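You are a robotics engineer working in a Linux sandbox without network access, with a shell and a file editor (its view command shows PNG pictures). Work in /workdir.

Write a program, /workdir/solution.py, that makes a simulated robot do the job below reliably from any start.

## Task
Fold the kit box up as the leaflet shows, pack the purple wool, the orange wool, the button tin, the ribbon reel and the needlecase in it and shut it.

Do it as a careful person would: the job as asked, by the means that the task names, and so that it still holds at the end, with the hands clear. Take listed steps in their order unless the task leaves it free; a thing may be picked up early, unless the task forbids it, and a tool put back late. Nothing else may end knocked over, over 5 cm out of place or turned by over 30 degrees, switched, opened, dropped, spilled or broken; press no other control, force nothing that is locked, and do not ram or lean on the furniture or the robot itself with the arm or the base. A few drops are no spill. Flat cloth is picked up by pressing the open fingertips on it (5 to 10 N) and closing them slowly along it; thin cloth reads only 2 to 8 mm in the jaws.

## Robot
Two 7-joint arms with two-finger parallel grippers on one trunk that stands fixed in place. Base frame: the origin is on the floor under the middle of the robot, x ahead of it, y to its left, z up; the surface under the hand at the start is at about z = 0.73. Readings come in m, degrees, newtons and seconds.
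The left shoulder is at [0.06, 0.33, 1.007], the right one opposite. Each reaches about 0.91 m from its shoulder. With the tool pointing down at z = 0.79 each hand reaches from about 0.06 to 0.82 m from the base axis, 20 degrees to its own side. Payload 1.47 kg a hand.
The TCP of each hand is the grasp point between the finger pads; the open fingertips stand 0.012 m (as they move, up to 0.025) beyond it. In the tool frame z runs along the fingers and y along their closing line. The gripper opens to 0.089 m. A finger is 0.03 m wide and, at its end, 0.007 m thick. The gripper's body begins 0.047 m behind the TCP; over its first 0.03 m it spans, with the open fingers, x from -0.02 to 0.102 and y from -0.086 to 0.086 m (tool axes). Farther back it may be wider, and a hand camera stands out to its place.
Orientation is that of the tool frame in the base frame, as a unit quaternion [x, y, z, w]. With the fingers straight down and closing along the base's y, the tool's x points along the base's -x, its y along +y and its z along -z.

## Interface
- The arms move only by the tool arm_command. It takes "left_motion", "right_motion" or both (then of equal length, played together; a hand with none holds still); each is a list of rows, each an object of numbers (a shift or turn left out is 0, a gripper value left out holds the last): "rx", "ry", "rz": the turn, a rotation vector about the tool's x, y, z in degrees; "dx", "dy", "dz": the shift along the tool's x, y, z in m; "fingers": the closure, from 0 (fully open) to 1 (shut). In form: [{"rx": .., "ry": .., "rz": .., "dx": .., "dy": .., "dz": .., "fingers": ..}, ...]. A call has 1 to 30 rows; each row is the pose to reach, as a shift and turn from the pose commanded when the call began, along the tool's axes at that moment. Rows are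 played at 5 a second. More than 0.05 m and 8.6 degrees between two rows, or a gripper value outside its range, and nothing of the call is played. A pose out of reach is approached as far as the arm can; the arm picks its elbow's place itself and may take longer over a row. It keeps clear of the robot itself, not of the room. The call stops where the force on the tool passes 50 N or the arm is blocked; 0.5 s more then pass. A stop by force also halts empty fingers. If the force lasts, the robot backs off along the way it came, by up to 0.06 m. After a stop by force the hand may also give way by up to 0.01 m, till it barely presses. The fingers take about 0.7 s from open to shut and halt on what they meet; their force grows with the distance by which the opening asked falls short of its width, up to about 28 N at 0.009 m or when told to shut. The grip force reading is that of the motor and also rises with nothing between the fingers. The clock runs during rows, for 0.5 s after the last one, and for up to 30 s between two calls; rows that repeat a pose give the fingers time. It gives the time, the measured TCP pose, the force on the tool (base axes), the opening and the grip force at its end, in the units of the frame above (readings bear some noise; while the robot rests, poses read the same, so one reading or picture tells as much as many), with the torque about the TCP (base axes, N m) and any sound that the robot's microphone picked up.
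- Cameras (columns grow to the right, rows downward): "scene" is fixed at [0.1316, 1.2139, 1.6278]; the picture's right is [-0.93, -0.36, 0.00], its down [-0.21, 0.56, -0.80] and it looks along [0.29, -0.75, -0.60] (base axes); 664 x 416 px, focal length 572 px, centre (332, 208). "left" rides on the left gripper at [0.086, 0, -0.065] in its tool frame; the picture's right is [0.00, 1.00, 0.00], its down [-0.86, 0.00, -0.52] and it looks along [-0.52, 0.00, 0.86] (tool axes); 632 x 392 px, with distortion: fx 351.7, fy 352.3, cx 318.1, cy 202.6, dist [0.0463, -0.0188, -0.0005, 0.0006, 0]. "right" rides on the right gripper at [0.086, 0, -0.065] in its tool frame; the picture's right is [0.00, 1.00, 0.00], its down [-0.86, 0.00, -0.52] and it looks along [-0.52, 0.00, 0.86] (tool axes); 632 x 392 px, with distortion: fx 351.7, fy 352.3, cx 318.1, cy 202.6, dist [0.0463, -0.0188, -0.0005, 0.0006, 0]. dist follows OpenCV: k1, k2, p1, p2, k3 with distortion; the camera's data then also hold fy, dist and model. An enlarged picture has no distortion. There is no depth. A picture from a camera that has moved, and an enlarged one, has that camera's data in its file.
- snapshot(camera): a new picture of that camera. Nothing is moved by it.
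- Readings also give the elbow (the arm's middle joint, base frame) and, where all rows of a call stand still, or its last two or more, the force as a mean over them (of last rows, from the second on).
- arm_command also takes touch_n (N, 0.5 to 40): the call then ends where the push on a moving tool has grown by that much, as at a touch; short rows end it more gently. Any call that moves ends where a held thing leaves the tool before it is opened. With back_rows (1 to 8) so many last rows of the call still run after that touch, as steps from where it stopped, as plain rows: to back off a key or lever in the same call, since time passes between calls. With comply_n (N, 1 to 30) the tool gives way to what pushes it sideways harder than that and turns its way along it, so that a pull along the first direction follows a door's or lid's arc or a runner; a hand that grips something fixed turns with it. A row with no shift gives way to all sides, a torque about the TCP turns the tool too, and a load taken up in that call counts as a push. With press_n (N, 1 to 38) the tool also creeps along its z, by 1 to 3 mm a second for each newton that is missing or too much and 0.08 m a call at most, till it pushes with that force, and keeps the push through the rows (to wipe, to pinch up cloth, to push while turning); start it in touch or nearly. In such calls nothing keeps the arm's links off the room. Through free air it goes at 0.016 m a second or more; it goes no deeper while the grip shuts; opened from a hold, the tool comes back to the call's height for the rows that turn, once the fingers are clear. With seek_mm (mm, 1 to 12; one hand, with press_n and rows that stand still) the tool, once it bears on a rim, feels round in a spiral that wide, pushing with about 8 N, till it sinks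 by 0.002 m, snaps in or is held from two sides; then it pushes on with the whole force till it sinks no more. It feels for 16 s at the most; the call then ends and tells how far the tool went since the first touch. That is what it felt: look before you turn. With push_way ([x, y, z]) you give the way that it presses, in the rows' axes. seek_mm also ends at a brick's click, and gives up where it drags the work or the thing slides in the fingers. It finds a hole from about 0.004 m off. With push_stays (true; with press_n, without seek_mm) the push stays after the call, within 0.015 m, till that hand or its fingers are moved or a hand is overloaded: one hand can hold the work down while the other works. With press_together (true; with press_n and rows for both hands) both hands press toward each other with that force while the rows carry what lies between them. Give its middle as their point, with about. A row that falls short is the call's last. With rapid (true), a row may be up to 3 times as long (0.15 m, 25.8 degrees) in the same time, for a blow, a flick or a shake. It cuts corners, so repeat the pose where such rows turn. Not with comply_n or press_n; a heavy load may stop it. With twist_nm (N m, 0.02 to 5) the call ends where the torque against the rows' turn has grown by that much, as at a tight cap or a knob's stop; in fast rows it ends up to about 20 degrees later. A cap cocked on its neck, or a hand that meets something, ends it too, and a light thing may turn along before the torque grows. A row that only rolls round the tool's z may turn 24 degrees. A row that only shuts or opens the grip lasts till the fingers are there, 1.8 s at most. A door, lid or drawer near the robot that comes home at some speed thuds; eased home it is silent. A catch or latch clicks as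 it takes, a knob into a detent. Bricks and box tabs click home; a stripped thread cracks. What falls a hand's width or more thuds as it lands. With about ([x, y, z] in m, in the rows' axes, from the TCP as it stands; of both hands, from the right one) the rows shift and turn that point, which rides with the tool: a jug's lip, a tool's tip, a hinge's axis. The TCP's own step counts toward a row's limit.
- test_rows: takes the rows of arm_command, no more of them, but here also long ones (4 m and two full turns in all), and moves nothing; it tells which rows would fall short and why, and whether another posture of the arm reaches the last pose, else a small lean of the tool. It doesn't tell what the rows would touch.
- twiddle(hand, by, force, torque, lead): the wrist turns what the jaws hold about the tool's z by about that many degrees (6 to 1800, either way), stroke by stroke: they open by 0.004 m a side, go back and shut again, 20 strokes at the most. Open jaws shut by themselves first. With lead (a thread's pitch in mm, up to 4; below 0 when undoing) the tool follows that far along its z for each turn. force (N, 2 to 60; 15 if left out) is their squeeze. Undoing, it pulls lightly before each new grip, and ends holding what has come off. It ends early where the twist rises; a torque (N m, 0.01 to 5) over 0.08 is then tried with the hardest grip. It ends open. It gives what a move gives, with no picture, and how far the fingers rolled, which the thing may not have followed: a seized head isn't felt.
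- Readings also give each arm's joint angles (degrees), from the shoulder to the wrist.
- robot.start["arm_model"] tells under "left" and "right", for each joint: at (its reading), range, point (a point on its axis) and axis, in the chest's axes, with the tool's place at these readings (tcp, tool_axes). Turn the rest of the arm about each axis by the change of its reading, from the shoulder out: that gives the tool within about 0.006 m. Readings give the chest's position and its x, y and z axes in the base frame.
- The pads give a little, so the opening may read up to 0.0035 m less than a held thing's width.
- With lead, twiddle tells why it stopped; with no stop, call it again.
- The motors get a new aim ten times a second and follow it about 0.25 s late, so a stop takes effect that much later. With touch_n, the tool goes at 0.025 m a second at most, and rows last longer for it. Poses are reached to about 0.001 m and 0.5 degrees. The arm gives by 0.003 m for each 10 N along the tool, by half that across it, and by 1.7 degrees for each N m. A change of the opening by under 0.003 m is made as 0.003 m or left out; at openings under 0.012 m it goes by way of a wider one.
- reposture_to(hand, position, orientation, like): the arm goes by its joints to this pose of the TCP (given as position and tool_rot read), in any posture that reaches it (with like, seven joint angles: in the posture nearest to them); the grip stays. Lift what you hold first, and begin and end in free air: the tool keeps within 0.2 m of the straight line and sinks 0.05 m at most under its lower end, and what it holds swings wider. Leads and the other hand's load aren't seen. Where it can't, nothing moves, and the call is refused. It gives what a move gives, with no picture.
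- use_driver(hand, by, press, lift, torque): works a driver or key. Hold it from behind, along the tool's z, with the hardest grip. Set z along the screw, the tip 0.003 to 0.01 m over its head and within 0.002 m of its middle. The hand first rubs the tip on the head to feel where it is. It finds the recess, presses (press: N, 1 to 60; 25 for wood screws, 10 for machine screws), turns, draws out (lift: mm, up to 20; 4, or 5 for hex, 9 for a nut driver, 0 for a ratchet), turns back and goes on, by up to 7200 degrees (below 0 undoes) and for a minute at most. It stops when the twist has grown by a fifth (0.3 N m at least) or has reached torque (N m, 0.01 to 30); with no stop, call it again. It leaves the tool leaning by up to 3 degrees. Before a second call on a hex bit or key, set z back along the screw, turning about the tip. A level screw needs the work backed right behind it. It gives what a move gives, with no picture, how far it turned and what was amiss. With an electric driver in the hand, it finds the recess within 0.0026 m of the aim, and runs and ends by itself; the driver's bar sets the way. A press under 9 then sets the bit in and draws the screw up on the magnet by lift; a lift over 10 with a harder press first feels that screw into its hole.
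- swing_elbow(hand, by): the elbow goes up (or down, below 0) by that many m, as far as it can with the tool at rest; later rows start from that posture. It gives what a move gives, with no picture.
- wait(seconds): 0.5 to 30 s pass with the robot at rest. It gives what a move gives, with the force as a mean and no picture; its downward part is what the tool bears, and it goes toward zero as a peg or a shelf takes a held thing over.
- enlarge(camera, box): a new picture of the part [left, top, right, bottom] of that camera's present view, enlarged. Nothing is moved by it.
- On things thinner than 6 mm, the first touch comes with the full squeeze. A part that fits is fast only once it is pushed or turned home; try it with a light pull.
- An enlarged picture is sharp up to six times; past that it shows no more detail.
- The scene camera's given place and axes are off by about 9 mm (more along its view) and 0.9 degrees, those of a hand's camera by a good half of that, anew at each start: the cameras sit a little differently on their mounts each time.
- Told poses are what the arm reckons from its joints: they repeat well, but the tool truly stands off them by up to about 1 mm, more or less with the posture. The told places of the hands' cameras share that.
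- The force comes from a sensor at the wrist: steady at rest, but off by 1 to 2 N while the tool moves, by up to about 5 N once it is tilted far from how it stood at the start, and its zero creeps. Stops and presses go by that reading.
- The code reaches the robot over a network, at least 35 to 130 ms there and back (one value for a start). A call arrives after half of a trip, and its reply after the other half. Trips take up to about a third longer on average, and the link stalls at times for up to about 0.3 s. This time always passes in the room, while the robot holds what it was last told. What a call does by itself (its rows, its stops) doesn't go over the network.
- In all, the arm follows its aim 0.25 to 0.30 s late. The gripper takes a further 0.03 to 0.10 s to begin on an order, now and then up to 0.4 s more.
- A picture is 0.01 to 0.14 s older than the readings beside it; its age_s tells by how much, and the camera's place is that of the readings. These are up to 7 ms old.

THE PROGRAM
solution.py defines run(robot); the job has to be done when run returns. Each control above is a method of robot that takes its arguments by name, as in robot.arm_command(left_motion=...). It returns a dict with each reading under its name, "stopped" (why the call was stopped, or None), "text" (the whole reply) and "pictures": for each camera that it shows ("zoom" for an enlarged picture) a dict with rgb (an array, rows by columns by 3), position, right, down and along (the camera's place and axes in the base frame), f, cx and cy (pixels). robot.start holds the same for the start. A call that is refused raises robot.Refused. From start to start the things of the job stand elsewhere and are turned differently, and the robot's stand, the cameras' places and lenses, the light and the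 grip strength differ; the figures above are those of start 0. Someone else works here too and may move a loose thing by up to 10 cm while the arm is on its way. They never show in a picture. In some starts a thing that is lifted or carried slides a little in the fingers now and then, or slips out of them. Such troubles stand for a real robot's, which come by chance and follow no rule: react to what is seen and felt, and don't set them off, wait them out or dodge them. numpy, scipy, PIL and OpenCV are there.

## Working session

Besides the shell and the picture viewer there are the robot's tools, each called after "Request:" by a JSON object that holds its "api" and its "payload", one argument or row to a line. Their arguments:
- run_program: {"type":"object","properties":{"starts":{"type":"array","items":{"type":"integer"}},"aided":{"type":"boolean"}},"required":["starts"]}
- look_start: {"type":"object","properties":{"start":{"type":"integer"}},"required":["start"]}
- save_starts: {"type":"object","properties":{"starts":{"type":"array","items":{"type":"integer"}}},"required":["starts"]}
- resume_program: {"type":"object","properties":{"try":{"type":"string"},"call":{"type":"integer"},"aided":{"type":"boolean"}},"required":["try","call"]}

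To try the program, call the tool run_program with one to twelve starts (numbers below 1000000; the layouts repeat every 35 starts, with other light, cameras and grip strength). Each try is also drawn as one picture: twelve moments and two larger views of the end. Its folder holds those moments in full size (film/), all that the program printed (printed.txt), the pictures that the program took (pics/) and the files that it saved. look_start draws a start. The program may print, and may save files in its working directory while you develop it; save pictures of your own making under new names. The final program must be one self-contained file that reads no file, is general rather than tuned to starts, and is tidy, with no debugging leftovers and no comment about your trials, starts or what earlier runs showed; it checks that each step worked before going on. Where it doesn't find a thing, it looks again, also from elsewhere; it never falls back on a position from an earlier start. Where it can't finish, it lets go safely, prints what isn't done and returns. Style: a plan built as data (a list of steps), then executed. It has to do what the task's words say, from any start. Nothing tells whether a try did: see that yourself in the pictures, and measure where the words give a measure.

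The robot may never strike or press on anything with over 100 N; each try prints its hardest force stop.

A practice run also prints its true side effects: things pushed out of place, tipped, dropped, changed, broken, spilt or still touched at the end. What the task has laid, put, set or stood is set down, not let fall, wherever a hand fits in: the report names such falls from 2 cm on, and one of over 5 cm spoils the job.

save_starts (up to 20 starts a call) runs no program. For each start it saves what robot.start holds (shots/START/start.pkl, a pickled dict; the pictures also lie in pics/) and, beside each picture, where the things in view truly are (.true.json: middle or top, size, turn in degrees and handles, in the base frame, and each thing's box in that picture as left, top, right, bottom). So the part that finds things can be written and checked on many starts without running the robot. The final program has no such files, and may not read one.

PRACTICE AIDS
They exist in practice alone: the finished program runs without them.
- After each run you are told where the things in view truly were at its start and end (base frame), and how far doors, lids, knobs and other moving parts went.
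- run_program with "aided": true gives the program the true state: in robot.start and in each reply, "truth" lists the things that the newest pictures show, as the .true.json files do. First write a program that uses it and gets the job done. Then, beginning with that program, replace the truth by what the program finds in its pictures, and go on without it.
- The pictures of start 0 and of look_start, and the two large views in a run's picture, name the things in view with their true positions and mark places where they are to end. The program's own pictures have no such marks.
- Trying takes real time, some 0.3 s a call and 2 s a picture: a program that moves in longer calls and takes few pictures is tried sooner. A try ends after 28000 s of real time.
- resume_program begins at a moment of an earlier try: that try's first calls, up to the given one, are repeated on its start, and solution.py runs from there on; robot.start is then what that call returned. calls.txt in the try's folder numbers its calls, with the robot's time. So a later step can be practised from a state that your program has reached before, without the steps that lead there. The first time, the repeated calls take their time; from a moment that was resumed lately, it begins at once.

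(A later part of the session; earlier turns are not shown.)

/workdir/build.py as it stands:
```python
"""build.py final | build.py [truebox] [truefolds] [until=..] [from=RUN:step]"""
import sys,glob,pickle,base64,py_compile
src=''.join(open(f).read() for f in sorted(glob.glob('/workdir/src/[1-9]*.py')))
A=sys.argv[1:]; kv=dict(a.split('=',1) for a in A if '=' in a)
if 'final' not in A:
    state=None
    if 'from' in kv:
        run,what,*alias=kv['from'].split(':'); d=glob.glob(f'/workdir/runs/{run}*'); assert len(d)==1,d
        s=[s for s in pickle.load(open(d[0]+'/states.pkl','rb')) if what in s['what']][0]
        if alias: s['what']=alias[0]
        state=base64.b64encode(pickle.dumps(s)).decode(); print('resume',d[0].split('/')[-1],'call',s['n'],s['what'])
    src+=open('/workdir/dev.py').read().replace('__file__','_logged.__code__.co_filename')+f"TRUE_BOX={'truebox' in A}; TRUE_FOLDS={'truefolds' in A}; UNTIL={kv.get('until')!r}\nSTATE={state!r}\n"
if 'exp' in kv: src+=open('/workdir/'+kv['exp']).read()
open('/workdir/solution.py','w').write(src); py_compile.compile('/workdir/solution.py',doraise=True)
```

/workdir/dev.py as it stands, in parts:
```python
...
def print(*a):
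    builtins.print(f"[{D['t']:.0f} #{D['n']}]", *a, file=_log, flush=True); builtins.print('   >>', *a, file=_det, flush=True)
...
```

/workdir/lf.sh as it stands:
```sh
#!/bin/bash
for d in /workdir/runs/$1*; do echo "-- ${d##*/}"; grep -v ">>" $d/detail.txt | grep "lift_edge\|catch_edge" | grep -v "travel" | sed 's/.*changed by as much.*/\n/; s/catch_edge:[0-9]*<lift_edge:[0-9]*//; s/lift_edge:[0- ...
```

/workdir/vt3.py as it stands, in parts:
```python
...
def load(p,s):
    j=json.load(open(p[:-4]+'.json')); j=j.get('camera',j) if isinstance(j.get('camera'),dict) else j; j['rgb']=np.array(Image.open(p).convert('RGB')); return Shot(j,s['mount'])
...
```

Request:
{"api": "run_program", "payload": {
  "starts": [11233,12267,26,8774],
  "aided": true
}}

```text
start 11233: the program ran to its end; ended at 576 s after 298 calls; force stops 0; side effects: kit box lid is still touched; picture: runs/118_start11233/film.png
truly, at the start (base frame, m): kit box middle [0.571, 0.225, 0.731], turned 9.0 degrees; purple wool middle [0.679, -0.169, 0.739], turned 37.0 degrees; kit box inside top [0.571, 0.226, 0.733], turned 9.0 degrees; orange wool middle [0.647, -0.02, 0.739], turned -81.0 degrees; button tin middle [0.6, -0.177, 0.739], turned -7.0 degrees; ribbon reel middle [0.886, -0.066, 0.738], turned 176.0 degrees; needlecase middle [0.448, 0.019, 0.738], turned 146.0 degrees; kit box left side middle [0.451, 0.205, 0.731], turned to 0.0 degrees (shut 90.0, open 0.0); kit box left front ear middle [0.468, 0.104, 0.731], turned to -0.0 degrees (shut 90.0, open 0.0); kit box left back ear middle [0.435, 0.304, 0.731], turned to 0.0 degrees (shut 90.0, open 0.0); kit box front wall middle [0.588, 0.125, 0.731], turned to -0.0 degrees (shut 90.0, open 0.0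); kit box back wall middle [0.554, 0.324, 0.731], turned to -0.0 degrees (shut 90.0, open 0.0); kit box wall top middle [0.592, 0.097, 0.731], turned to -0.0 degrees (shut 90.0, open 0.0); kit box left lid wing middle [0.429, 0.404, 0.731], turned to 0.0 degrees (shut 90.0, open 0.0); kit box inner wall middle [0.597, 0.07, 0.731], turned to -0.0 degrees (shut 90.0, open 0.0); kit box lid middle [0.538, 0.419, 0.731], turned to 0.0 degrees (shut 90.0, open 0.0)
truly, at the end (base frame, m): kit box middle [0.479, 0.17, 0.739], turned -4.0 degrees; ribbon reel middle [0.886, -0.066, 0.738], turned 176.0 degrees; kit box lid middle [0.492, 0.366, 0.731], turned to 0.2 degrees (shut 90.0, open 0.0); kit box back wall middle [0.485, 0.27, 0.731], turned to 5.1 degrees (shut 90.0, open 0.0); kit box left back ear middle [0.415, 0.251, 0.756], turned to 86.7 degrees (shut 90.0, open 0.0); kit box right back ear middle [0.553, 0.242, 0.756], turned to 85.2 degrees (shut 90.0, open 0.0); kit box left lid wing middle [0.4, 0.375, 0.75], turned to 90.2 degrees (shut 90.0, open 0.0); kit box right lid wing middle [0.584, 0.363, 0.75], turned to 90.1 degrees (shut 90.0, open 0.0); kit box lid flap middle [0.497, 0.447, 0.749], turned to 60.2 degrees (shut 90.0, open 0.0); kit box left side middle [0.382, 0.178, 0.763], turned to 89.9 degrees (shut 90.0, open 0.0); kit box right side middle [0.575, 0.165, 0.763], turned to 89.9 degrees (shut 90.0, open 0.0); kit box inner wall middle [0.474, 0.103, 0.77], turned to 89.9 degrees (shut 90.0, open 0.0); kit box wall top middle [0.474, 0.101, 0.794], turned to 89.3 degrees (shut 90.0, open 0.0); kit box left front ear middle [0.407, 0.103, 0.77], turned to 89.6 degrees (shut 90.0, open 0.0); kit box right front ear middle [0.541, 0.094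, 0.77], turned to 89.6 degrees (shut 90.0, open 0.0); leaflet middle [0.884, 0.228, 0.863], turned -90.0 degrees
truly, parts that move: kit box left side turns from 90 (shut) to 0 (open) degrees: 0 at the start, 0 to 161.6 on the way, 89.9 at the end; kit box left front ear turns from 90 (shut) to 0 (open) degrees: -0 at the start, -78.9 to 152.3 on the way, 89.6 at the end; kit box left back ear turns from 90 (shut) to 0 (open) degrees: 0 at the start, -78.9 to 153.4 on the way, 86.7 at the end; kit box front wall turns from 90 (shut) to 0 (open) degrees: -0 at the start, -0.3 to 90.6 on the way, 89.4 at the end; kit box back wall turns from 90 (shut) to 0 (open) degrees: -0 at the start, -0.1 to 5.1 on the way, 5.1 at the end; kit box wall top turns from 90 (shut) to 0 (open) degrees: -0 at the start, -0 to 98.2 on the way, 89.3 at the end; kit box left lid wing turns from 90 (shut) to 0 (open) degrees: 0 at the start, 0 to 172 on the way, 90.2 at the end; kit box inner wall turns from 90 (shut) to 0 (open) degrees: -0 at the start, -0 to 109.1 on the way, 89.9 at the end

start 12267: the program ran to its end; ended at 593 s after 313 calls; force stops 0; side effects: kit box lid is still touched; picture: runs/118_start12267/film.png
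truly, at the start (base frame, m): kit box middle [0.545, 0.271, 0.731], turned 17.0 degrees; purple wool middle [0.483, -0.046, 0.739], turned 23.0 degrees; kit box inside top [0.545, 0.273, 0.733], turned 17.0 degrees; orange wool middle [0.708, 0.019, 0.739], turned -132.0 degrees; button tin middle [0.61, -0.047, 0.739], turned 79.0 degrees; ribbon reel middle [0.489, 0.045, 0.738], turned 106.0 degrees; needlecase middle [0.806, -0.049, 0.738], turned -110.0 degrees; kit box left side middle [0.43, 0.236, 0.731], turned to 0.0 degrees (shut 90.0, open 0.0); kit box left back ear middle [0.4, 0.332, 0.731], turned to 0.0 degrees (shut 90.0, open 0.0); kit box left front ear middle [0.46, 0.138, 0.731], turned to -0.0 degrees (shut 90.0, open 0.0); kit box inner wall middle [0.591, 0.121, 0.731], turned to -0.0 degrees (shut 90.0, open 0.0); kit box left lid wing middle [0.381, 0.43, 0.731], turned to 0.0 degrees (shut 90.0, open 0.0); kit box back wall middle [0.516, 0.368, 0.731], turned to -0.0 degrees (shut 90.0, open 0.0); kit box wall top middle [0.583, 0.148, 0.731], turned to -0.0 degrees (shut 90.0, open 0.0); kit box front wall middle [0.575, 0.174, 0.731], turned to -0.0 degrees (shut 90.0, open 0.0); kit box lid middle [0.488, 0.46, 0.731], turned to 0.0 degrees (shut 90.0, open 0.0)
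truly, at the end (base frame, m): kit box middle [0.486, 0.17, 0.74], turned -1.0 degrees; orange wool middle [0.7, -0.12, 0.739], turned -143.0 degrees; ribbon reel middle [0.4, -0.091, 0.738], turned 98.0 degrees; kit box lid middle [0.49, 0.367, 0.731], turned to 0.2 degrees (shut 90.0, open 0.0); kit box back wall middle [0.488, 0.271, 0.731], turned to 6.3 degrees (shut 90.0, open 0.0); kit box right back ear middle [0.556, 0.246, 0.756], turned to 85.9 degrees (shut 90.0, open 0.0); kit box right lid wing middle [0.582, 0.368, 0.75], turned to 90.4 degrees (shut 90.0, open 0.0); kit box left back ear middle [0.419, 0.248, 0.756], turned to 87.6 degrees (shut 90.0, open 0.0); kit box left lid wing middle [0.398, 0.372, 0.75], turned to 90.2 degrees (shut 90.0, open 0.0); kit box lid flap middle [0.492, 0.449, 0.748], turned to 56.1 degrees (shut 90.0, open 0.0); kit box right side middle [0.582, 0.171, 0.765], turned to 90.3 degrees (shut 90.0, open 0.0); kit box left side middle [0.39, 0.175, 0.765], turned to 90.2 degrees (shut 90.0, open 0.0); kit box inner wall middle [0.485, 0.103, 0.772], turned to 87.8 degrees (shut 90.0, open 0.0); kit box wall top middle [0.485, 0.102, 0.797], turned to 91.3 degrees (shut 90.0, open 0.0); kit box front wall middle [0.484, 0.096, 0.773], turned to 89.4 degrees (shut 90.0, open 0.0); kit box right front ear middle [0.552, 0.098, 0.772], turned to 89.6 degrees (shut 90.0, open 0.0)
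truly, parts that move: kit box left side turns from 90 (shut) to 0 (open) degrees: 0 at the start, 0 to 161.6 on the way, 90.2 at the end; kit box left back ear turns from 90 (shut) to 0 (open) degrees: 0 at the start, -78.9 to 155 on the way, 87.6 at the end; kit box left front ear turns from 90 (shut) to 0 (open) degrees: -0 at the start, -78.9 to 151.9 on the way, 89.6 at the end; kit box inner wall turns from 90 (shut) to 0 (open) degrees: -0 at the start, -0 to 109.3 on the way, 87.8 at the end; kit box left lid wing turns from 90 (shut) to 0 (open) degrees: 0 at the start, 0 to 172 on the way, 90.2 at the end; kit box back wall turns from 90 (shut) to 0 (open) degrees: -0 at the start, -0 to 6.3 on the way, 6.3 at the end; kit box wall top turns from 90 (shut) to 0 (open) degrees: -0 at the start, -0 to 98.2 on the way, 91.3 at the end; kit box front wall turns from 90 (shut) to 0 (open) degrees: -0 at the start, -0 to 90.6 on the way, 89.4 at the end

start 26: the program ran to its end; ended at 571 s after 304 calls; force stops 0; side effects: kit box lid is still touched; picture: runs/118_start26/film.png
truly, at the start (base frame, m): kit box middle [0.583, 0.168, 0.731], turned 15.0 degrees; purple wool middle [0.57, -0.182, 0.739], turned -170.0 degrees; kit box inside top [0.583, 0.17, 0.733], turned 15.0 degrees; orange wool middle [0.484, -0.071, 0.739], turned -67.0 degrees; button tin middle [0.798, -0.015, 0.739], turned 92.0 degrees; ribbon reel middle [0.706, -0.042, 0.738], turned 151.0 degrees; needlecase middle [0.801, -0.105, 0.738], turned -151.0 degrees; kit box left back ear middle [0.44, 0.233, 0.731], turned to 0.0 degrees (shut 90.0, open 0.0); kit box back wall middle [0.556, 0.266, 0.731], turned to -0.0 degrees (shut 90.0, open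 0.0); kit box left side middle [0.466, 0.136, 0.731], turned to 0.0 degrees (shut 90.0, open 0.0); kit box left lid wing middle [0.423, 0.332, 0.731], turned to 0.0 degrees (shut 90.0, open 0.0); kit box lid middle [0.531, 0.359, 0.731], turned to 0.0 degrees (shut 90.0, open 0.0); kit box left front ear middle [0.493, 0.037, 0.731], turned to -0.0 degrees (shut 90.0, open 0.0); kit box right back ear middle [0.673, 0.297, 0.731], turned to 0.0 degrees (shut 90.0, open 0.0); kit box front wall middle [0.61, 0.071, 0.731], turned to -0.0 degrees (shut 90.0, open 0.0); kit box lid flap middle [0.507, 0.447, 0.731], turned to 0.0 degrees (shut 90.0, open 0.0)
truly, at the end (base frame, m): kit box middle [0.477, 0.169, 0.741], turned -3.0 degrees; button tin middle [0.798, -0.015, 0.739], turned 92.0 degrees; needlecase middle [0.801, -0.105, 0.738], turned -151.0 degrees; kit box lid middle [0.489, 0.365, 0.731], turned to 0.2 degrees (shut 90.0, open 0.0); kit box back wall middle [0.483, 0.27, 0.731], turned to 6.8 degrees (shut 90.0, open 0.0); kit box left lid wing middle [0.397, 0.374, 0.75], turned to 90.3 degrees (shut 90.0, open 0.0); kit box right lid wing middle [0.581, 0.363, 0.75], turned to 90.0 degrees (shut 90.0, open 0.0); kit box right back ear middle [0.551, 0.243, 0.756], turned to 84.1 degrees (shut 90.0, open 0.0); kit box left back ear middle [0.413, 0.25, 0.756], turned to 87.0 degrees (shut 90.0, open 0.0); kit box lid flap middle [0.493, 0.447, 0.749], turned to 58.8 degrees (shut 90.0, open 0.0); kit box left side middle [0.381, 0.178, 0.765], turned to 90.1 degrees (shut 90.0, open 0.0); kit box right side middle [0.574, 0.166, 0.765], turned to 89.9 degrees (shut 90.0, open 0.0); kit box inner wall middle [0.473, 0.103, 0.774], turned to 89.4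 degrees (shut 90.0, open 0.0); kit box wall top middle [0.473, 0.102, 0.798], turned to 89.7 degrees (shut 90.0, open 0.0); kit box left front ear middle [0.406, 0.103, 0.774], turned to 89.6 degrees (shut 90.0, open 0.0); kit box right front ear middle [0.54, 0.095, 0.774], turned to 89.6 degrees (shut 90.0, open 0.0)
truly, parts that move: kit box left back ear turns from 90 (shut) to 0 (open) degrees: 0 at the start, -78.9 to 154.1 on the way, 87 at the end; kit box back wall turns from 90 (shut) to 0 (open) degrees: -0 at the start, -0 to 7.8 on the way, 6.8 at the end; kit box left side turns from 90 (shut) to 0 (open) degrees: 0 at the start, 0 to 161.6 on the way, 90.1 at the end; kit box left lid wing turns from 90 (shut) to 0 (open) degrees: 0 at the start, 0 to 172 on the way, 90.3 at the end; kit box lid turns from 90 (shut) to 0 (open) degrees: 0 at the start, -2.8 to 9.5 on the way, 0.2 at the end; kit box left front ear turns from 90 (shut) to 0 (open) degrees: -0 at the start, -78.9 to 151.9 on the way, 89.6 at the end; kit box right back ear turns from 90 (shut) to 0 (open) degrees: 0 at the start, -78.9 to 149.2 on the way, 84.1 at the end; kit box front wall turns from 90 (shut) to 0 (open) degrees: -0 at the start, -0 to 90.6 on the way, 89.4 at the end

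start 8774: the program ran to its end; ended at 507 s after 273 calls; force stops 0; side effects: kit box lid is still touched; picture: runs/118_start8774/film.png
truly, at the start (base frame, m): kit box middle [0.486, 0.215, 0.731], turned -10.0 degrees; purple wool middle [0.708, -0.07, 0.739], turned 131.0 degrees; kit box inside top [0.486, 0.217, 0.733], turned -10.0 degrees; orange wool middle [0.745, 0.066, 0.739], turned 68.0 degrees; button tin middle [0.602, 0.029, 0.739], turned 19.0 degrees; ribbon reel middle [0.553, -0.136, 0.738], turned 150.0 degrees; needlecase middle [0.463, -0.098, 0.738], turned -178.0 degrees; kit box inner wall middle [0.458, 0.061, 0.731], turned to -0.0 degrees (shut 90.0, open 0.0); kit box wall top middle [0.463, 0.088, 0.731], turned to -0.0 degrees (shut 90.0, open 0.0); kit box front wall middle [0.468, 0.115, 0.731], turned to -0.0 degrees (shut 90.0, open 0.0); kit box left side middle [0.366, 0.236, 0.731], turned to 0.0 degrees (shut 90.0, open 0.0); kit box right front ear middle [0.587, 0.093, 0.731], turned to -0.0 degrees (shut 90.0, open 0.0); kit box left front ear middle [0.349, 0.135, 0.731], turned to -0.0 degrees (shut 90.0, open 0.0); kit box left back ear middle [0.384, 0.336, 0.731], turned to 0.0 degrees (shut 90.0, open 0.0); kit box back wall middle [0.503, 0.315, 0.731], turned to -0.0 degrees (shut 90.0, open 0.0); kit box right side middle [0.605, 0.194, 0.731], turned to 0.0 degrees (shut 90.0, open 0.0)
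truly, at the end (base frame, m): kit box middle [0.476, 0.174, 0.741], turned -6.0 degrees; button tin middle [0.634, -0.049, 0.739], turned 12.0 degrees; kit box lid middle [0.495, 0.369, 0.731], turned to 0.2 degrees (shut 90.0, open 0.0); kit box back wall middle [0.485, 0.274, 0.731], turned to 6.7 degrees (shut 90.0, open 0.0); kit box right back ear middle [0.552, 0.243, 0.756], turned to 87.6 degrees (shut 90.0, open 0.0); kit box right lid wing middle [0.587, 0.364, 0.75], turned to 89.7 degrees (shut 90.0, open 0.0); kit box left back ear middle [0.414, 0.258, 0.756], turned to 85.3 degrees (shut 90.0, open 0.0); kit box left lid wing middle [0.403, 0.381, 0.75], turned to 90.1 degrees (shut 90.0, open 0.0); kit box lid flap middle [0.502, 0.451, 0.749], turned to 57.8 degrees (shut 90.0, open 0.0); kit box right side middle [0.572, 0.167, 0.765], turned to 89.9 degrees (shut 90.0, open 0.0); kit box left side middle [0.38, 0.186, 0.765], turned to 90.0 degrees (shut 90.0, open 0.0); kit box inner wall middle [0.469, 0.108, 0.774], turned to 89.2 degrees (shut 90.0, open 0.0); kit box wall top middle [0.469, 0.107, 0.798], turned to 89.9 degrees (shut 90.0, open 0.0); kit box right front ear middle [0.536, 0.097, 0.774], turned to 89.6 degrees (shut 90.0, open 0.0); kit box left front ear middle [0.402, 0.11, 0.774], turned to 89.6 degrees (shut 90.0, open 0.0); leaflet middle [0.872, 0.371, 0.863], turned -88.0 degrees
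truly, parts that move: kit box inner wall turns from 90 (shut) to 0 (open) degrees: -0 at the start, -0 to 108.8 on the way, 89.2 at the end; kit box wall top turns from 90 (shut) to 0 (open) degrees: -0 at the start, -0.1 to 98.6 on the way, 89.9 at the end; kit box front wall turns from 90 (shut) to 0 (open) degrees: -0 at the start, -0 to 90.6 on the way, 89.4 at the end; kit box left side turns from 90 (shut) to 0 (open) degrees: 0 at the start, 0 to 161.5 on the way, 90 at the end; kit box right front ear turns from 90 (shut) to 0 (open) degrees: -0 at the start, -78.9 to 152.2 on the way, 89.6 at the end; kit box left front ear turns from 90 (shut) to 0 (open) degrees: -0 at the start, -78.9 to 155.2 on the way, 89.6 at the end; kit box left back ear turns from 90 (shut) to 0 (open) degrees: 0 at the start, -78.9 to 151.4 on the way, 85.3 at the end; kit box back wall turns from 90 (shut) to 0 (open) degrees: -0 at the start, -0 to 6.7 on the way, 6.7 at the end
```

```bash
cd /workdir && python3 gap.py 118 20; for d in runs/118*; do grep -v "^\[[0-9 #]*\]   \|==" $d/log.txt; done; ./lf.sh 118
```

```text
runs/118_start11233
  raise the right side               bend_over                17 block/block #121
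  raise the right side               press<bend_over          17 block/block #122
  raise the left side                bend_over                16 block/block #136
  raise the left side                press<bend_over          16 block/block #137
  fold the right wing                bend_over                19 block/block #268
  fold the left wing                 bend_over                19 block/block #282
  fold the flap                      lift_edge                17 link/block #292
runs/118_start12267
  raise the right side               bend_over                19 block/block #141
  raise the right side               press<bend_over          19 block/block #138
  raise the left side                bend_over                19 block/block #152
  raise the left side                press<bend_over          19 block/block #153
  fold the right wing                bend_over                18 block/block #283
  fold the left wing                 bend_over                19 block/block #297
  fold the flap                      lift_edge                15 link/block #307
runs/118_start26
  raise the right side               bend_over                17 block/block #122
  raise the right side               press<bend_over          17 block/block #123
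  raise the left side                bend_over                18 block/block #139
  raise the left side                press<bend_over          19 block/block #140
  fold the right wing                bend_over                19 block/block #272
  fold the left wing                 bend_over                18 block/block #289
  fold the flap                      lift_edge                14 link/block #298
runs/118_start8774
  raise the right side               bend_over                16 block/block #91
  raise the right side               press<bend_over          16 block/block #92
  raise the left side                bend_over                16 block/block #108
  raise the left side                press<bend_over          16 block/block #109
  fold the right wing                bend_over                19 block/block #239
  fold the left wing                 bend_over                20 block/block #257
  fold the flap                      lift_edge                17 link/block #267
[576 #298] end s-=90 e--=90 e-+=87 fro=89 bac=5 top=89 w-=90 inn=90 lid=0 fla=60 w+=90 e++=85 s+=90 e+-=90
[593 #313] end s-=90 e-+=88 e--=90 inn=88 w-=90 bac=6 top=91 fro=89 lid=0 s+=90 e+-=90 e++=86 w+=90 fla=56
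[571 #304] end e-+=87 bac=7 s-=90 w-=90 lid=0 e--=90 e++=84 fro=89 fla=59 inn=89 top=90 w+=90 s+=90 e+-=90
[507 #273] end inn=89 top=90 fro=89 s-=90 e+-=90 e--=90 e-+=85 bac=7 s+=90 w-=90 e++=88 lid=0 fla=58 w+=90
-- 118_start11233
catch_edge:993<<genexpr> L(3 1 2) @0.2,-0.8|P L(10 0 0) @-0.6,-0.4|side L(9 -0 9) s+=60|
catch_edge:993<<genexpr> L(-1 1 2) @-1.3,-0.1|P L(-9 2 4) @-3.0,-1.8|catch_edge:1004<<genexpr> L(-10 2 3) @-2.9,-1.7|P L(-11 1 3) @-3.1,-1.8|side L(-11 3 11) s-=61|
catch_edge:993<<genexpr> R(-2 -4 3) @0.8,-1.0|P R(-2 -9 4) @-0.4,-1.7|catch_edge:1004<<genexpr> R(-2 -11 4) @-0.5,-1.7|P R(-2 -11 4) @0.3,-1.3 S6|P R(-1 -6 2) @0.1,-1.1|catch_edge:1004<<genexpr> R(-1 -7 2) @0.0,-1.1|P R(-1 -10 3) @-0.6,-1.8|front R(-1 -3 1) inn=28 top=32 fro=43|
catch_edge:993<<genexpr> L(0 -1 4) @0.2,-0.6|P L(10 -0 0) @-1.7,0.3 w+=3|wing L(9 -1 7) w+=60|
catch_edge:993<<genexpr> L(-4 0 10) @-1.1,-0.4|P L(-9 0 9) @-3.2,-1.4|catch_edge:1004<<genexpr> L(-4 -1 6) @-2.6,-0.9 S1|catch_edge L(-1 0 1) @-1.5,0.1 S1|P L(-10 2 4) @-2.6,-1.0|wing L(-12 -0 13) w-=63|
catch_edge:993<<genexpr> L(-0 1 3) @-0.6,-0.6|P L(0 9 1) @-1.9,-1.2|flap L(-3 9 8) fla=59|

-- 118_start12267
catch_edge:993<<genexpr> L(2 -0 4) @0.4,-0.5|P L(10 -1 0) @-0.5,-0.6|side L(9 -0 7) s+=58|
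catch_edge:993<<genexpr> L(-2 -0 2) @-1.5,-0.1|P L(-9 -0 4) @-3.3,-1.7|catch_edge:1004<<genexpr> L(-10 0 4) @-3.4,-1.7|P L(-11 -0 3) @-3.5,-1.7|side L(-11 -0 10) s-=60|
catch_edge:993<<genexpr> R(-2 -6 4) @1.2,-0.9|P R(-2 -10 5) @0.4,-1.3|catch_edge:1004<<genexpr> R(-2 -11 5) @0.4,-1.1|P R(-2 -11 5) @0.3,-1.1|catch_edge:1004<<genexpr> R(-1 -10 3) @0.3,-0.9|P R(-1 -11 3) @-0.1,-1.0|front R(-0 -3 2) inn=22 top=34 fro=46|
catch_edge:993<<genexpr> L(1 -0 5) @0.2,-0.2|P L(10 -0 1) @-1.1,-0.8|wing L(9 0 7) w+=58|
catch_edge:993<<genexpr> L(-3 1 3) @-1.7,-0.4|P L(-11 1 7) @-3.1,-2.0|catch_edge:1004<<genexpr> L(-5 -1 6) @-2.3,-1.3 S1|catch_edge L(-3 -1 0) @-1.7,-0.6 S1|P L(-10 3 2) @-3.3,-1.6|wing L(-13 -2 13) w-=60|
catch_edge:993<<genexpr> L(-1 0 4) @-0.6,-0.5|P L(0 9 0) @-2.5,-0.9|flap L(-3 9 8) fla=60|

-- 118_start26
catch_edge:993<<genexpr> L(4 -0 2) @0.5,-0.5|P L(10 -0 -0) @-0.3,0.4 s+=2|side L(9 1 7) s+=60|
catch_edge:993<<genexpr> L(-2 1 3) @-0.7,-0.5|P L(-9 -0 5) @-2.6,-1.5|catch_edge:1004<<genexpr> L(-11 0 5) @-2.6,-1.5|P L(-11 0 4) @-2.7,-1.5|catch_edge:1004<<genexpr> L(-10 -0 2) @-2.4,-1.1|P L(-11 0 2) @-2.7,-1.2|side L(-9 0 9) s-=61|
catch_edge:993<<genexpr> R(-0 -4 2) @0.4,-0.9|P R(-2 -9 5) @-0.4,-1.4|catch_edge:1004<<genexpr> R(-3 -10 5) @-0.5,-1.4|P R(-2 -11 5) @-0.8,-1.4|catch_edge:1004<<genexpr> R(-1 -11 3) @-0.9,-1.4|P R(-1 -11 3) @-1.4,-1.5|front R(1 -2 0) S2|lift_edge R(2 -6 -1)|front R(0 -3 0) inn=18 top=47 fro=38|
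catch_edge:993<<genexpr> L(2 -0 3) @0.4,-0.7|P L(9 1 0) @-0.9,-0.1 w+=2|wing L(9 -0 7) w+=61|
catch_edge:993<<genexpr> L(-2 -1 4) @-1.6,-0.5|P L(-9 -2 9) @-3.2,-1.9|catch_edge:1004<<genexpr> L(-3 -1 6) @-2.9,-1.7 S1|catch_edge L(-2 -1 5) @-1.9,-0.7 S1|P L(-10 -1 4) @-3.0,-1.6|catch_edge:1004<<genexpr> L(-11 -1 4) @-2.7,-1.2|P L(-11 -2 3) @-2.8,-1.2|wing L(-10 -2 13) w-=67|
catch_edge:993<<genexpr> L(-1 1 4) @-0.8,-0.3|P L(1 9 1) @-3.1,-0.8|flap L(-1 10 8) fla=59|

-- 118_start8774
catch_edge:993<<genexpr> L(1 0 4) @0.4,-0.8|P L(10 -0 1) @-2.2,-0.8|side L(9 -0 7) s+=58|
catch_edge:993<<genexpr> L(-5 1 4) @0.3,-0.3|P L(-10 -0 5) @-0.9,-1.1|catch_edge:1004<<genexpr> L(-11 -1 5) @-1.0,-1.1|P L(-11 -0 5) @-1.1,-1.1|catch_edge:1004<<genexpr> L(-11 -0 3) @-1.0,-0.9|P L(-11 -0 3) @-1.1,-0.9|side L(-10 1 10) s-=61|
catch_edge:993<<genexpr> R(-1 -4 4) @0.3,-0.8|P R(-1 -9 5) @-0.7,-1.7|catch_edge:1004<<genexpr> R(-2 -11 5) @-0.7,-1.6|P R(-1 -11 5) @-0.9,-1.6|catch_edge:1004<<genexpr> R(-1 -11 3) @-0.9,-1.5|P R(-1 -11 3) @-1.0,-1.4|front R(1 -3 2) inn=23 top=34 fro=44|
catch_edge:993<<genexpr> L(1 -1 4) @-0.6,-1.0|P L(9 -1 0) @-3.9,-0.7|wing L(9 -1 6) w+=58|
catch_edge:993<<genexpr> L(-4 -0 5) @-0.7,-0.8|P L(-10 -1 8) @-1.5,-1.3|catch_edge:1004<<genexpr> L(-3 -1 4) @-0.9,-0.9 S1|catch_edge L(-2 -1 2) @-0.2,-0.3 S1|P L(-10 -1 6) @-1.2,-1.1|catch_edge:1004<<genexpr> L(-11 -1 2) @-1.0,-0.8|P L(-3 -2 5) @-0.7,-0.5 S1|P L(-6 0 1) @-0.4,-0.1|P L(-10 -1 3) @-1.2,-0.6|wing L(-10 -2 12) w-=65|
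catch_edge:993<<genexpr> L(-1 3 3) @0.2,-0.8|P L(1 9 -0) @-0.7,-1.3|flap L(-3 10 8) fla=59|
```

```bash
cd /workdir && sed -n '/== turn in the right back ear/,/== fold the right wing/p' runs/118_start8774/detail.txt | cut -c1-190; grep -n "back wall\|'back'" runs/118_start8774/log.txt | head
```

```text
   >> == turn in the right back ear (cpu 14)
#180 319.2 press:502<unpin:609 L(2 1 6) w0.0 KIT[474 171 1 y-5 t0]
#181 320.5 rise:507<take_hold:624 w0.0
#182 322.1 travel:526<take_hold:627 w88.9
#183 323.1 rise:507<travel:525 w29.9
#184 325.0 travel:526<take_hold:631 w29.9
#185 326.6 take_hold:632 w9.7
#186 327.5 travel:526<look_at_box:581 w88.9
#187 327.5 look:443<look_at_box:582
   >>   fit 476 170 -5.7 err(2.6 -1.5 -0.7) 975/1150
   >>   fit 476 170 -5.7 err(2.6 -1.5 -0.7) 975/1150
   >>   box 476 170 -5.7 True err(2.6 -1.5 -0.7) 975/1150 err(2.6 -1.5 -0.7) 975/1150
#188 331.1 swing:516<travel:524
#189 333.6 travel:526<turn_ear:1050 w0.0
#190 336.5 turn_ear:1051 L(1 1 -0) w0.0 e++=46
#191 342.3 turn_ear:1052 w0.0 e++=155 KIT[476 172 2 y-6 t0]
#192 344.7 turn_ear:1053 w0.0 e++=88
#193 346.0 rise:507<swing:513 w0.0
#194 348.6 swing:516<travel:524
#195 350.0 travel:526<look_at_box:581 w88.9
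#196 350.0 look:443<look_at_box:582
   >>   fit 477 170 -6.0 err(2.0 -1.4 0.0) 895/1080
   >>   fit 477 170 -6.0 err(2.0 -1.4 0.0) 895/1080
   >>   box 477 170 -6.0 True err(2.0 -1.4 0.0) 895/1080 err(2.0 -1.4 0.0) 895/1080
   >>   fold ('ear', 1, 1) 33.0 true 87.8
   >> == turn in the left back ear (cpu 16)
#197 354.4 swing:516<travel:524 L(1 1 -0)
#198 356.3 travel:526<turn_ear:1050 L(1 1 0) w0.0
#199 358.4 turn_ear:1051 L(-0 1 -1) w0.0 e-+=49
#200 364.2 turn_ear:1052 L(1 0 -1) w0.0 e-+=151
#201 366.6 turn_ear:1053 w0.0 e-+=86
#202 368.0 rise:507<swing:513 w0.0
#203 370.8 swing:516<travel:524
#204 373.3 travel:526<look_at_box:581 w88.9
#205 373.3 look:443<look_at_box:582
   >>   fit 477 170 -5.8 err(2.3 -1.5 0.2) 835/955
   >>   fit 477 170 -5.8 err(2.4 -1.5 0.2) 840/960
   >>   box 477 170 -5.8 True err(2.3 -1.5 0.2) 835/955 err(2.4 -1.5 0.2) 840/960
   >>   fold ('ear', -1, 1) 27.0 true 85.5
   >> == raise the back wall (cpu 17)
#206 377.6 swing:516<travel:524 L(1 1 -0)
#207 378.5 travel:526<raise_back:1146 L(1 1 -0) w70.8
#208 381.1 raise_back:1147 L(1 1 -0) w9.7 KIT[473 157 47 y-6 t35]
#209 382.6 raise_back:1148 L(1 1 -0) w70.8
#210 384.4 raise_back:1149 L(1 0 -0) w2.9
#211 386.7 raise_back:1154 L(1 3 -1) w3.3 R(1 -2 1) w9.7 lid=8 KIT[475 171 4 y-6 t2]
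#212 390.1 raise_back:1156 L(1 2 -1) w3.3 R(-1 -3 1) inn=89 lid=4
#213 395.1 raise_back:1157 L(1 1 -0) w70.8 KIT[475 172 2 y-6 t0]
#214 396.3 rise:507<swing:513 L(1 1 0) w70.8
#215 399.2 swing:516<travel:524
#216 400.2 travel:526<look_at_box:581 w88.9
#217 400.2 look:443<look_at_box:582
   >>   fit 477 170 -5.8 err(1.8 -2.1 -0.8) 950/1050
   >>   fit 477 170 -5.9 err(1.8 -2.1 -0.9) 950/1045
   >>   box 477 170 -5.9 True err(1.8 -2.1 -0.8) 950/1050 err(1.8 -2.1 -0.9) 950/1045
   >>   fold back 33.0 true 0.0
   >> == lay the lid back (cpu 19)
#218 403.4 travel:526<lay_lid_back:1168 w0.0 lid=-1
#219 409.9 lay_lid_back:1169 w0.0 lid=-3
#220 412.2 lay_lid_back:1170 w0.0 bac=6
#221 413.6 rise:507<travel:525 w0.0
#222 415.2 travel:526<look_at_box:581 w88.9
#223 415.2 look:443<look_at_box:582
   >>   fit 477 169 -5.8 err(2.0 -2.6 -0.8) 895/990
   >>   fit 477 169 -5.8 err(1.9 -2.6 -0.8) 910/1005
   >>   box 477 169 -5.8 True err(2.0 -2.6 -0.8) 895/990 err(1.9 -2.6 -0.8) 910/1005
   >>   fold back 3.0 true 5.5
   >> == fold the right wing (cpu 20)
57:[373 #205] == raise the back wall (cpu 17)
```

View /workdir/runs/118_start8774/film.png

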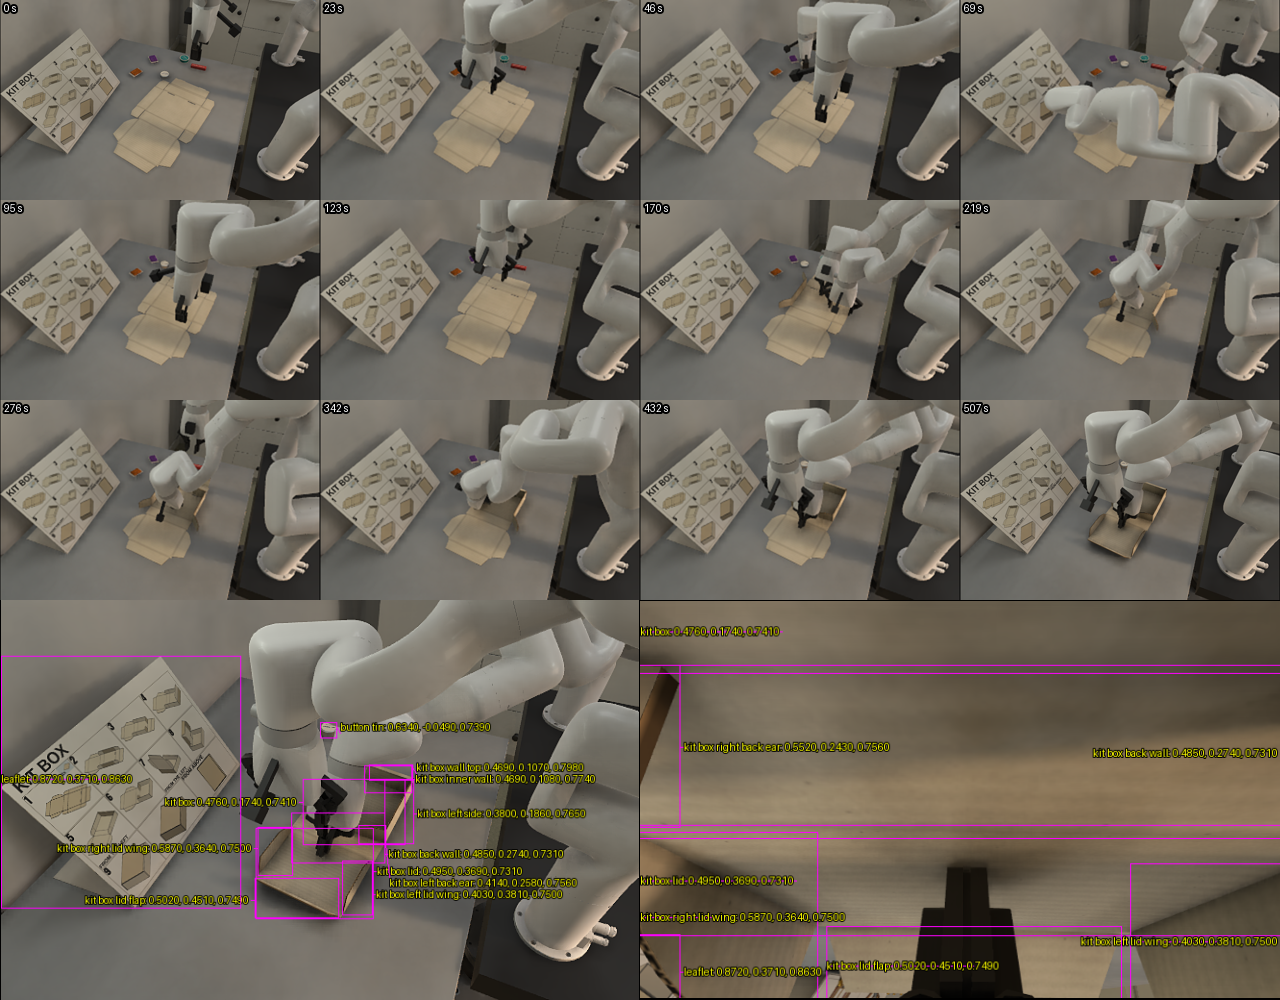

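```bash
cd /workdir && python3 - <<'E'
import pickle,glob
from PIL import Image
d='runs/118_start8774'; S=pickle.load(open(d+'/shots.pkl','rb'))
P=sorted((p for p in glob.glob(d+'/pics/*.png') if '/000_' not in p and p[:-4].endswith(('left','right'))),key=lambda p:int(p.split('/')[-1].split('_')[0]))
ims=[]
for s,p in zip(S,P):
    if s['n'] in(205,217,223):
        print(s['n'],p,'kit box back wall' in s['cur'],{k:v for k,v in s['truth']['kit box back wall'].items() if k not in('box',)}); print('   ',{k:v for k,v in s['truth']['kit box lid'].items() if k in('centre','now','tilt')}); ims.append(Image.open(p).convert('RGB').resize((505,313)))
M=Image.new('RGB',(1515,313)); [M.paste(im,(505*i,0)) for i,im in enumerate(ims)]; M.save('pics/t2.png')
E
```

```text
205 runs/118_start8774/pics/243_left.png False {'name': 'kit box back wall', 'centre': [0.485, 0.273, 0.732], 'moves': 'turns', 'axis': [1.0, -0.1, 0.0], 'pivot': [0.482, 0.249, 0.732], 'now': 0.0, 'shut_open': [90.0, 0.0]}
    {'centre': [0.495, 0.369, 0.732], 'now': 0.0}
217 runs/118_start8774/pics/256_left.png False {'name': 'kit box back wall', 'centre': [0.485, 0.273, 0.732], 'moves': 'turns', 'axis': [1.0, -0.1, 0.0], 'pivot': [0.482, 0.249, 0.732], 'now': 0.0, 'shut_open': [90.0, 0.0]}
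    {'centre': [0.481, 0.239, 0.856], 'now': 4.4}
223 runs/118_start8774/pics/263_left.png False {'name': 'kit box back wall', 'centre': [0.485, 0.273, 0.734], 'moves': 'turns', 'axis': [1.0, -0.1, 0.0], 'pivot': [0.482, 0.248, 0.732], 'now': 5.5, 'shut_open': [90.0, 0.0]}
    {'centre': [0.494, 0.368, 0.739], 'now': -2.8}
```

View /workdir/pics/t2.png

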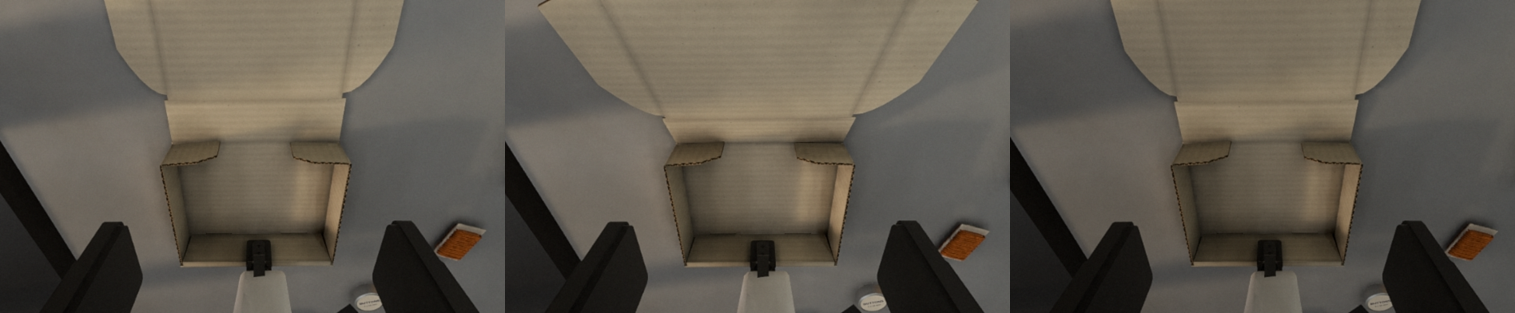

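```bash
cd /workdir && python3 build.py final && awk 'length>120' solution.py | wc -l && wc -l solution.py && python3 -m pyflakes solution.py 2>&1 | head; python3 -c "
for n in [13001,13352,13703,14054,14405,14756,15107,15458,15809,16160,16511,16862]: print(n, n%35)"
```

```text
0
1346 solution.py
python3.13: No module named pyflakes
13001 16
13352 17
13703 18
14054 19
14405 20
14756 21
15107 22
15458 23
15809 24
16160 25
16511 26
16862 27
```

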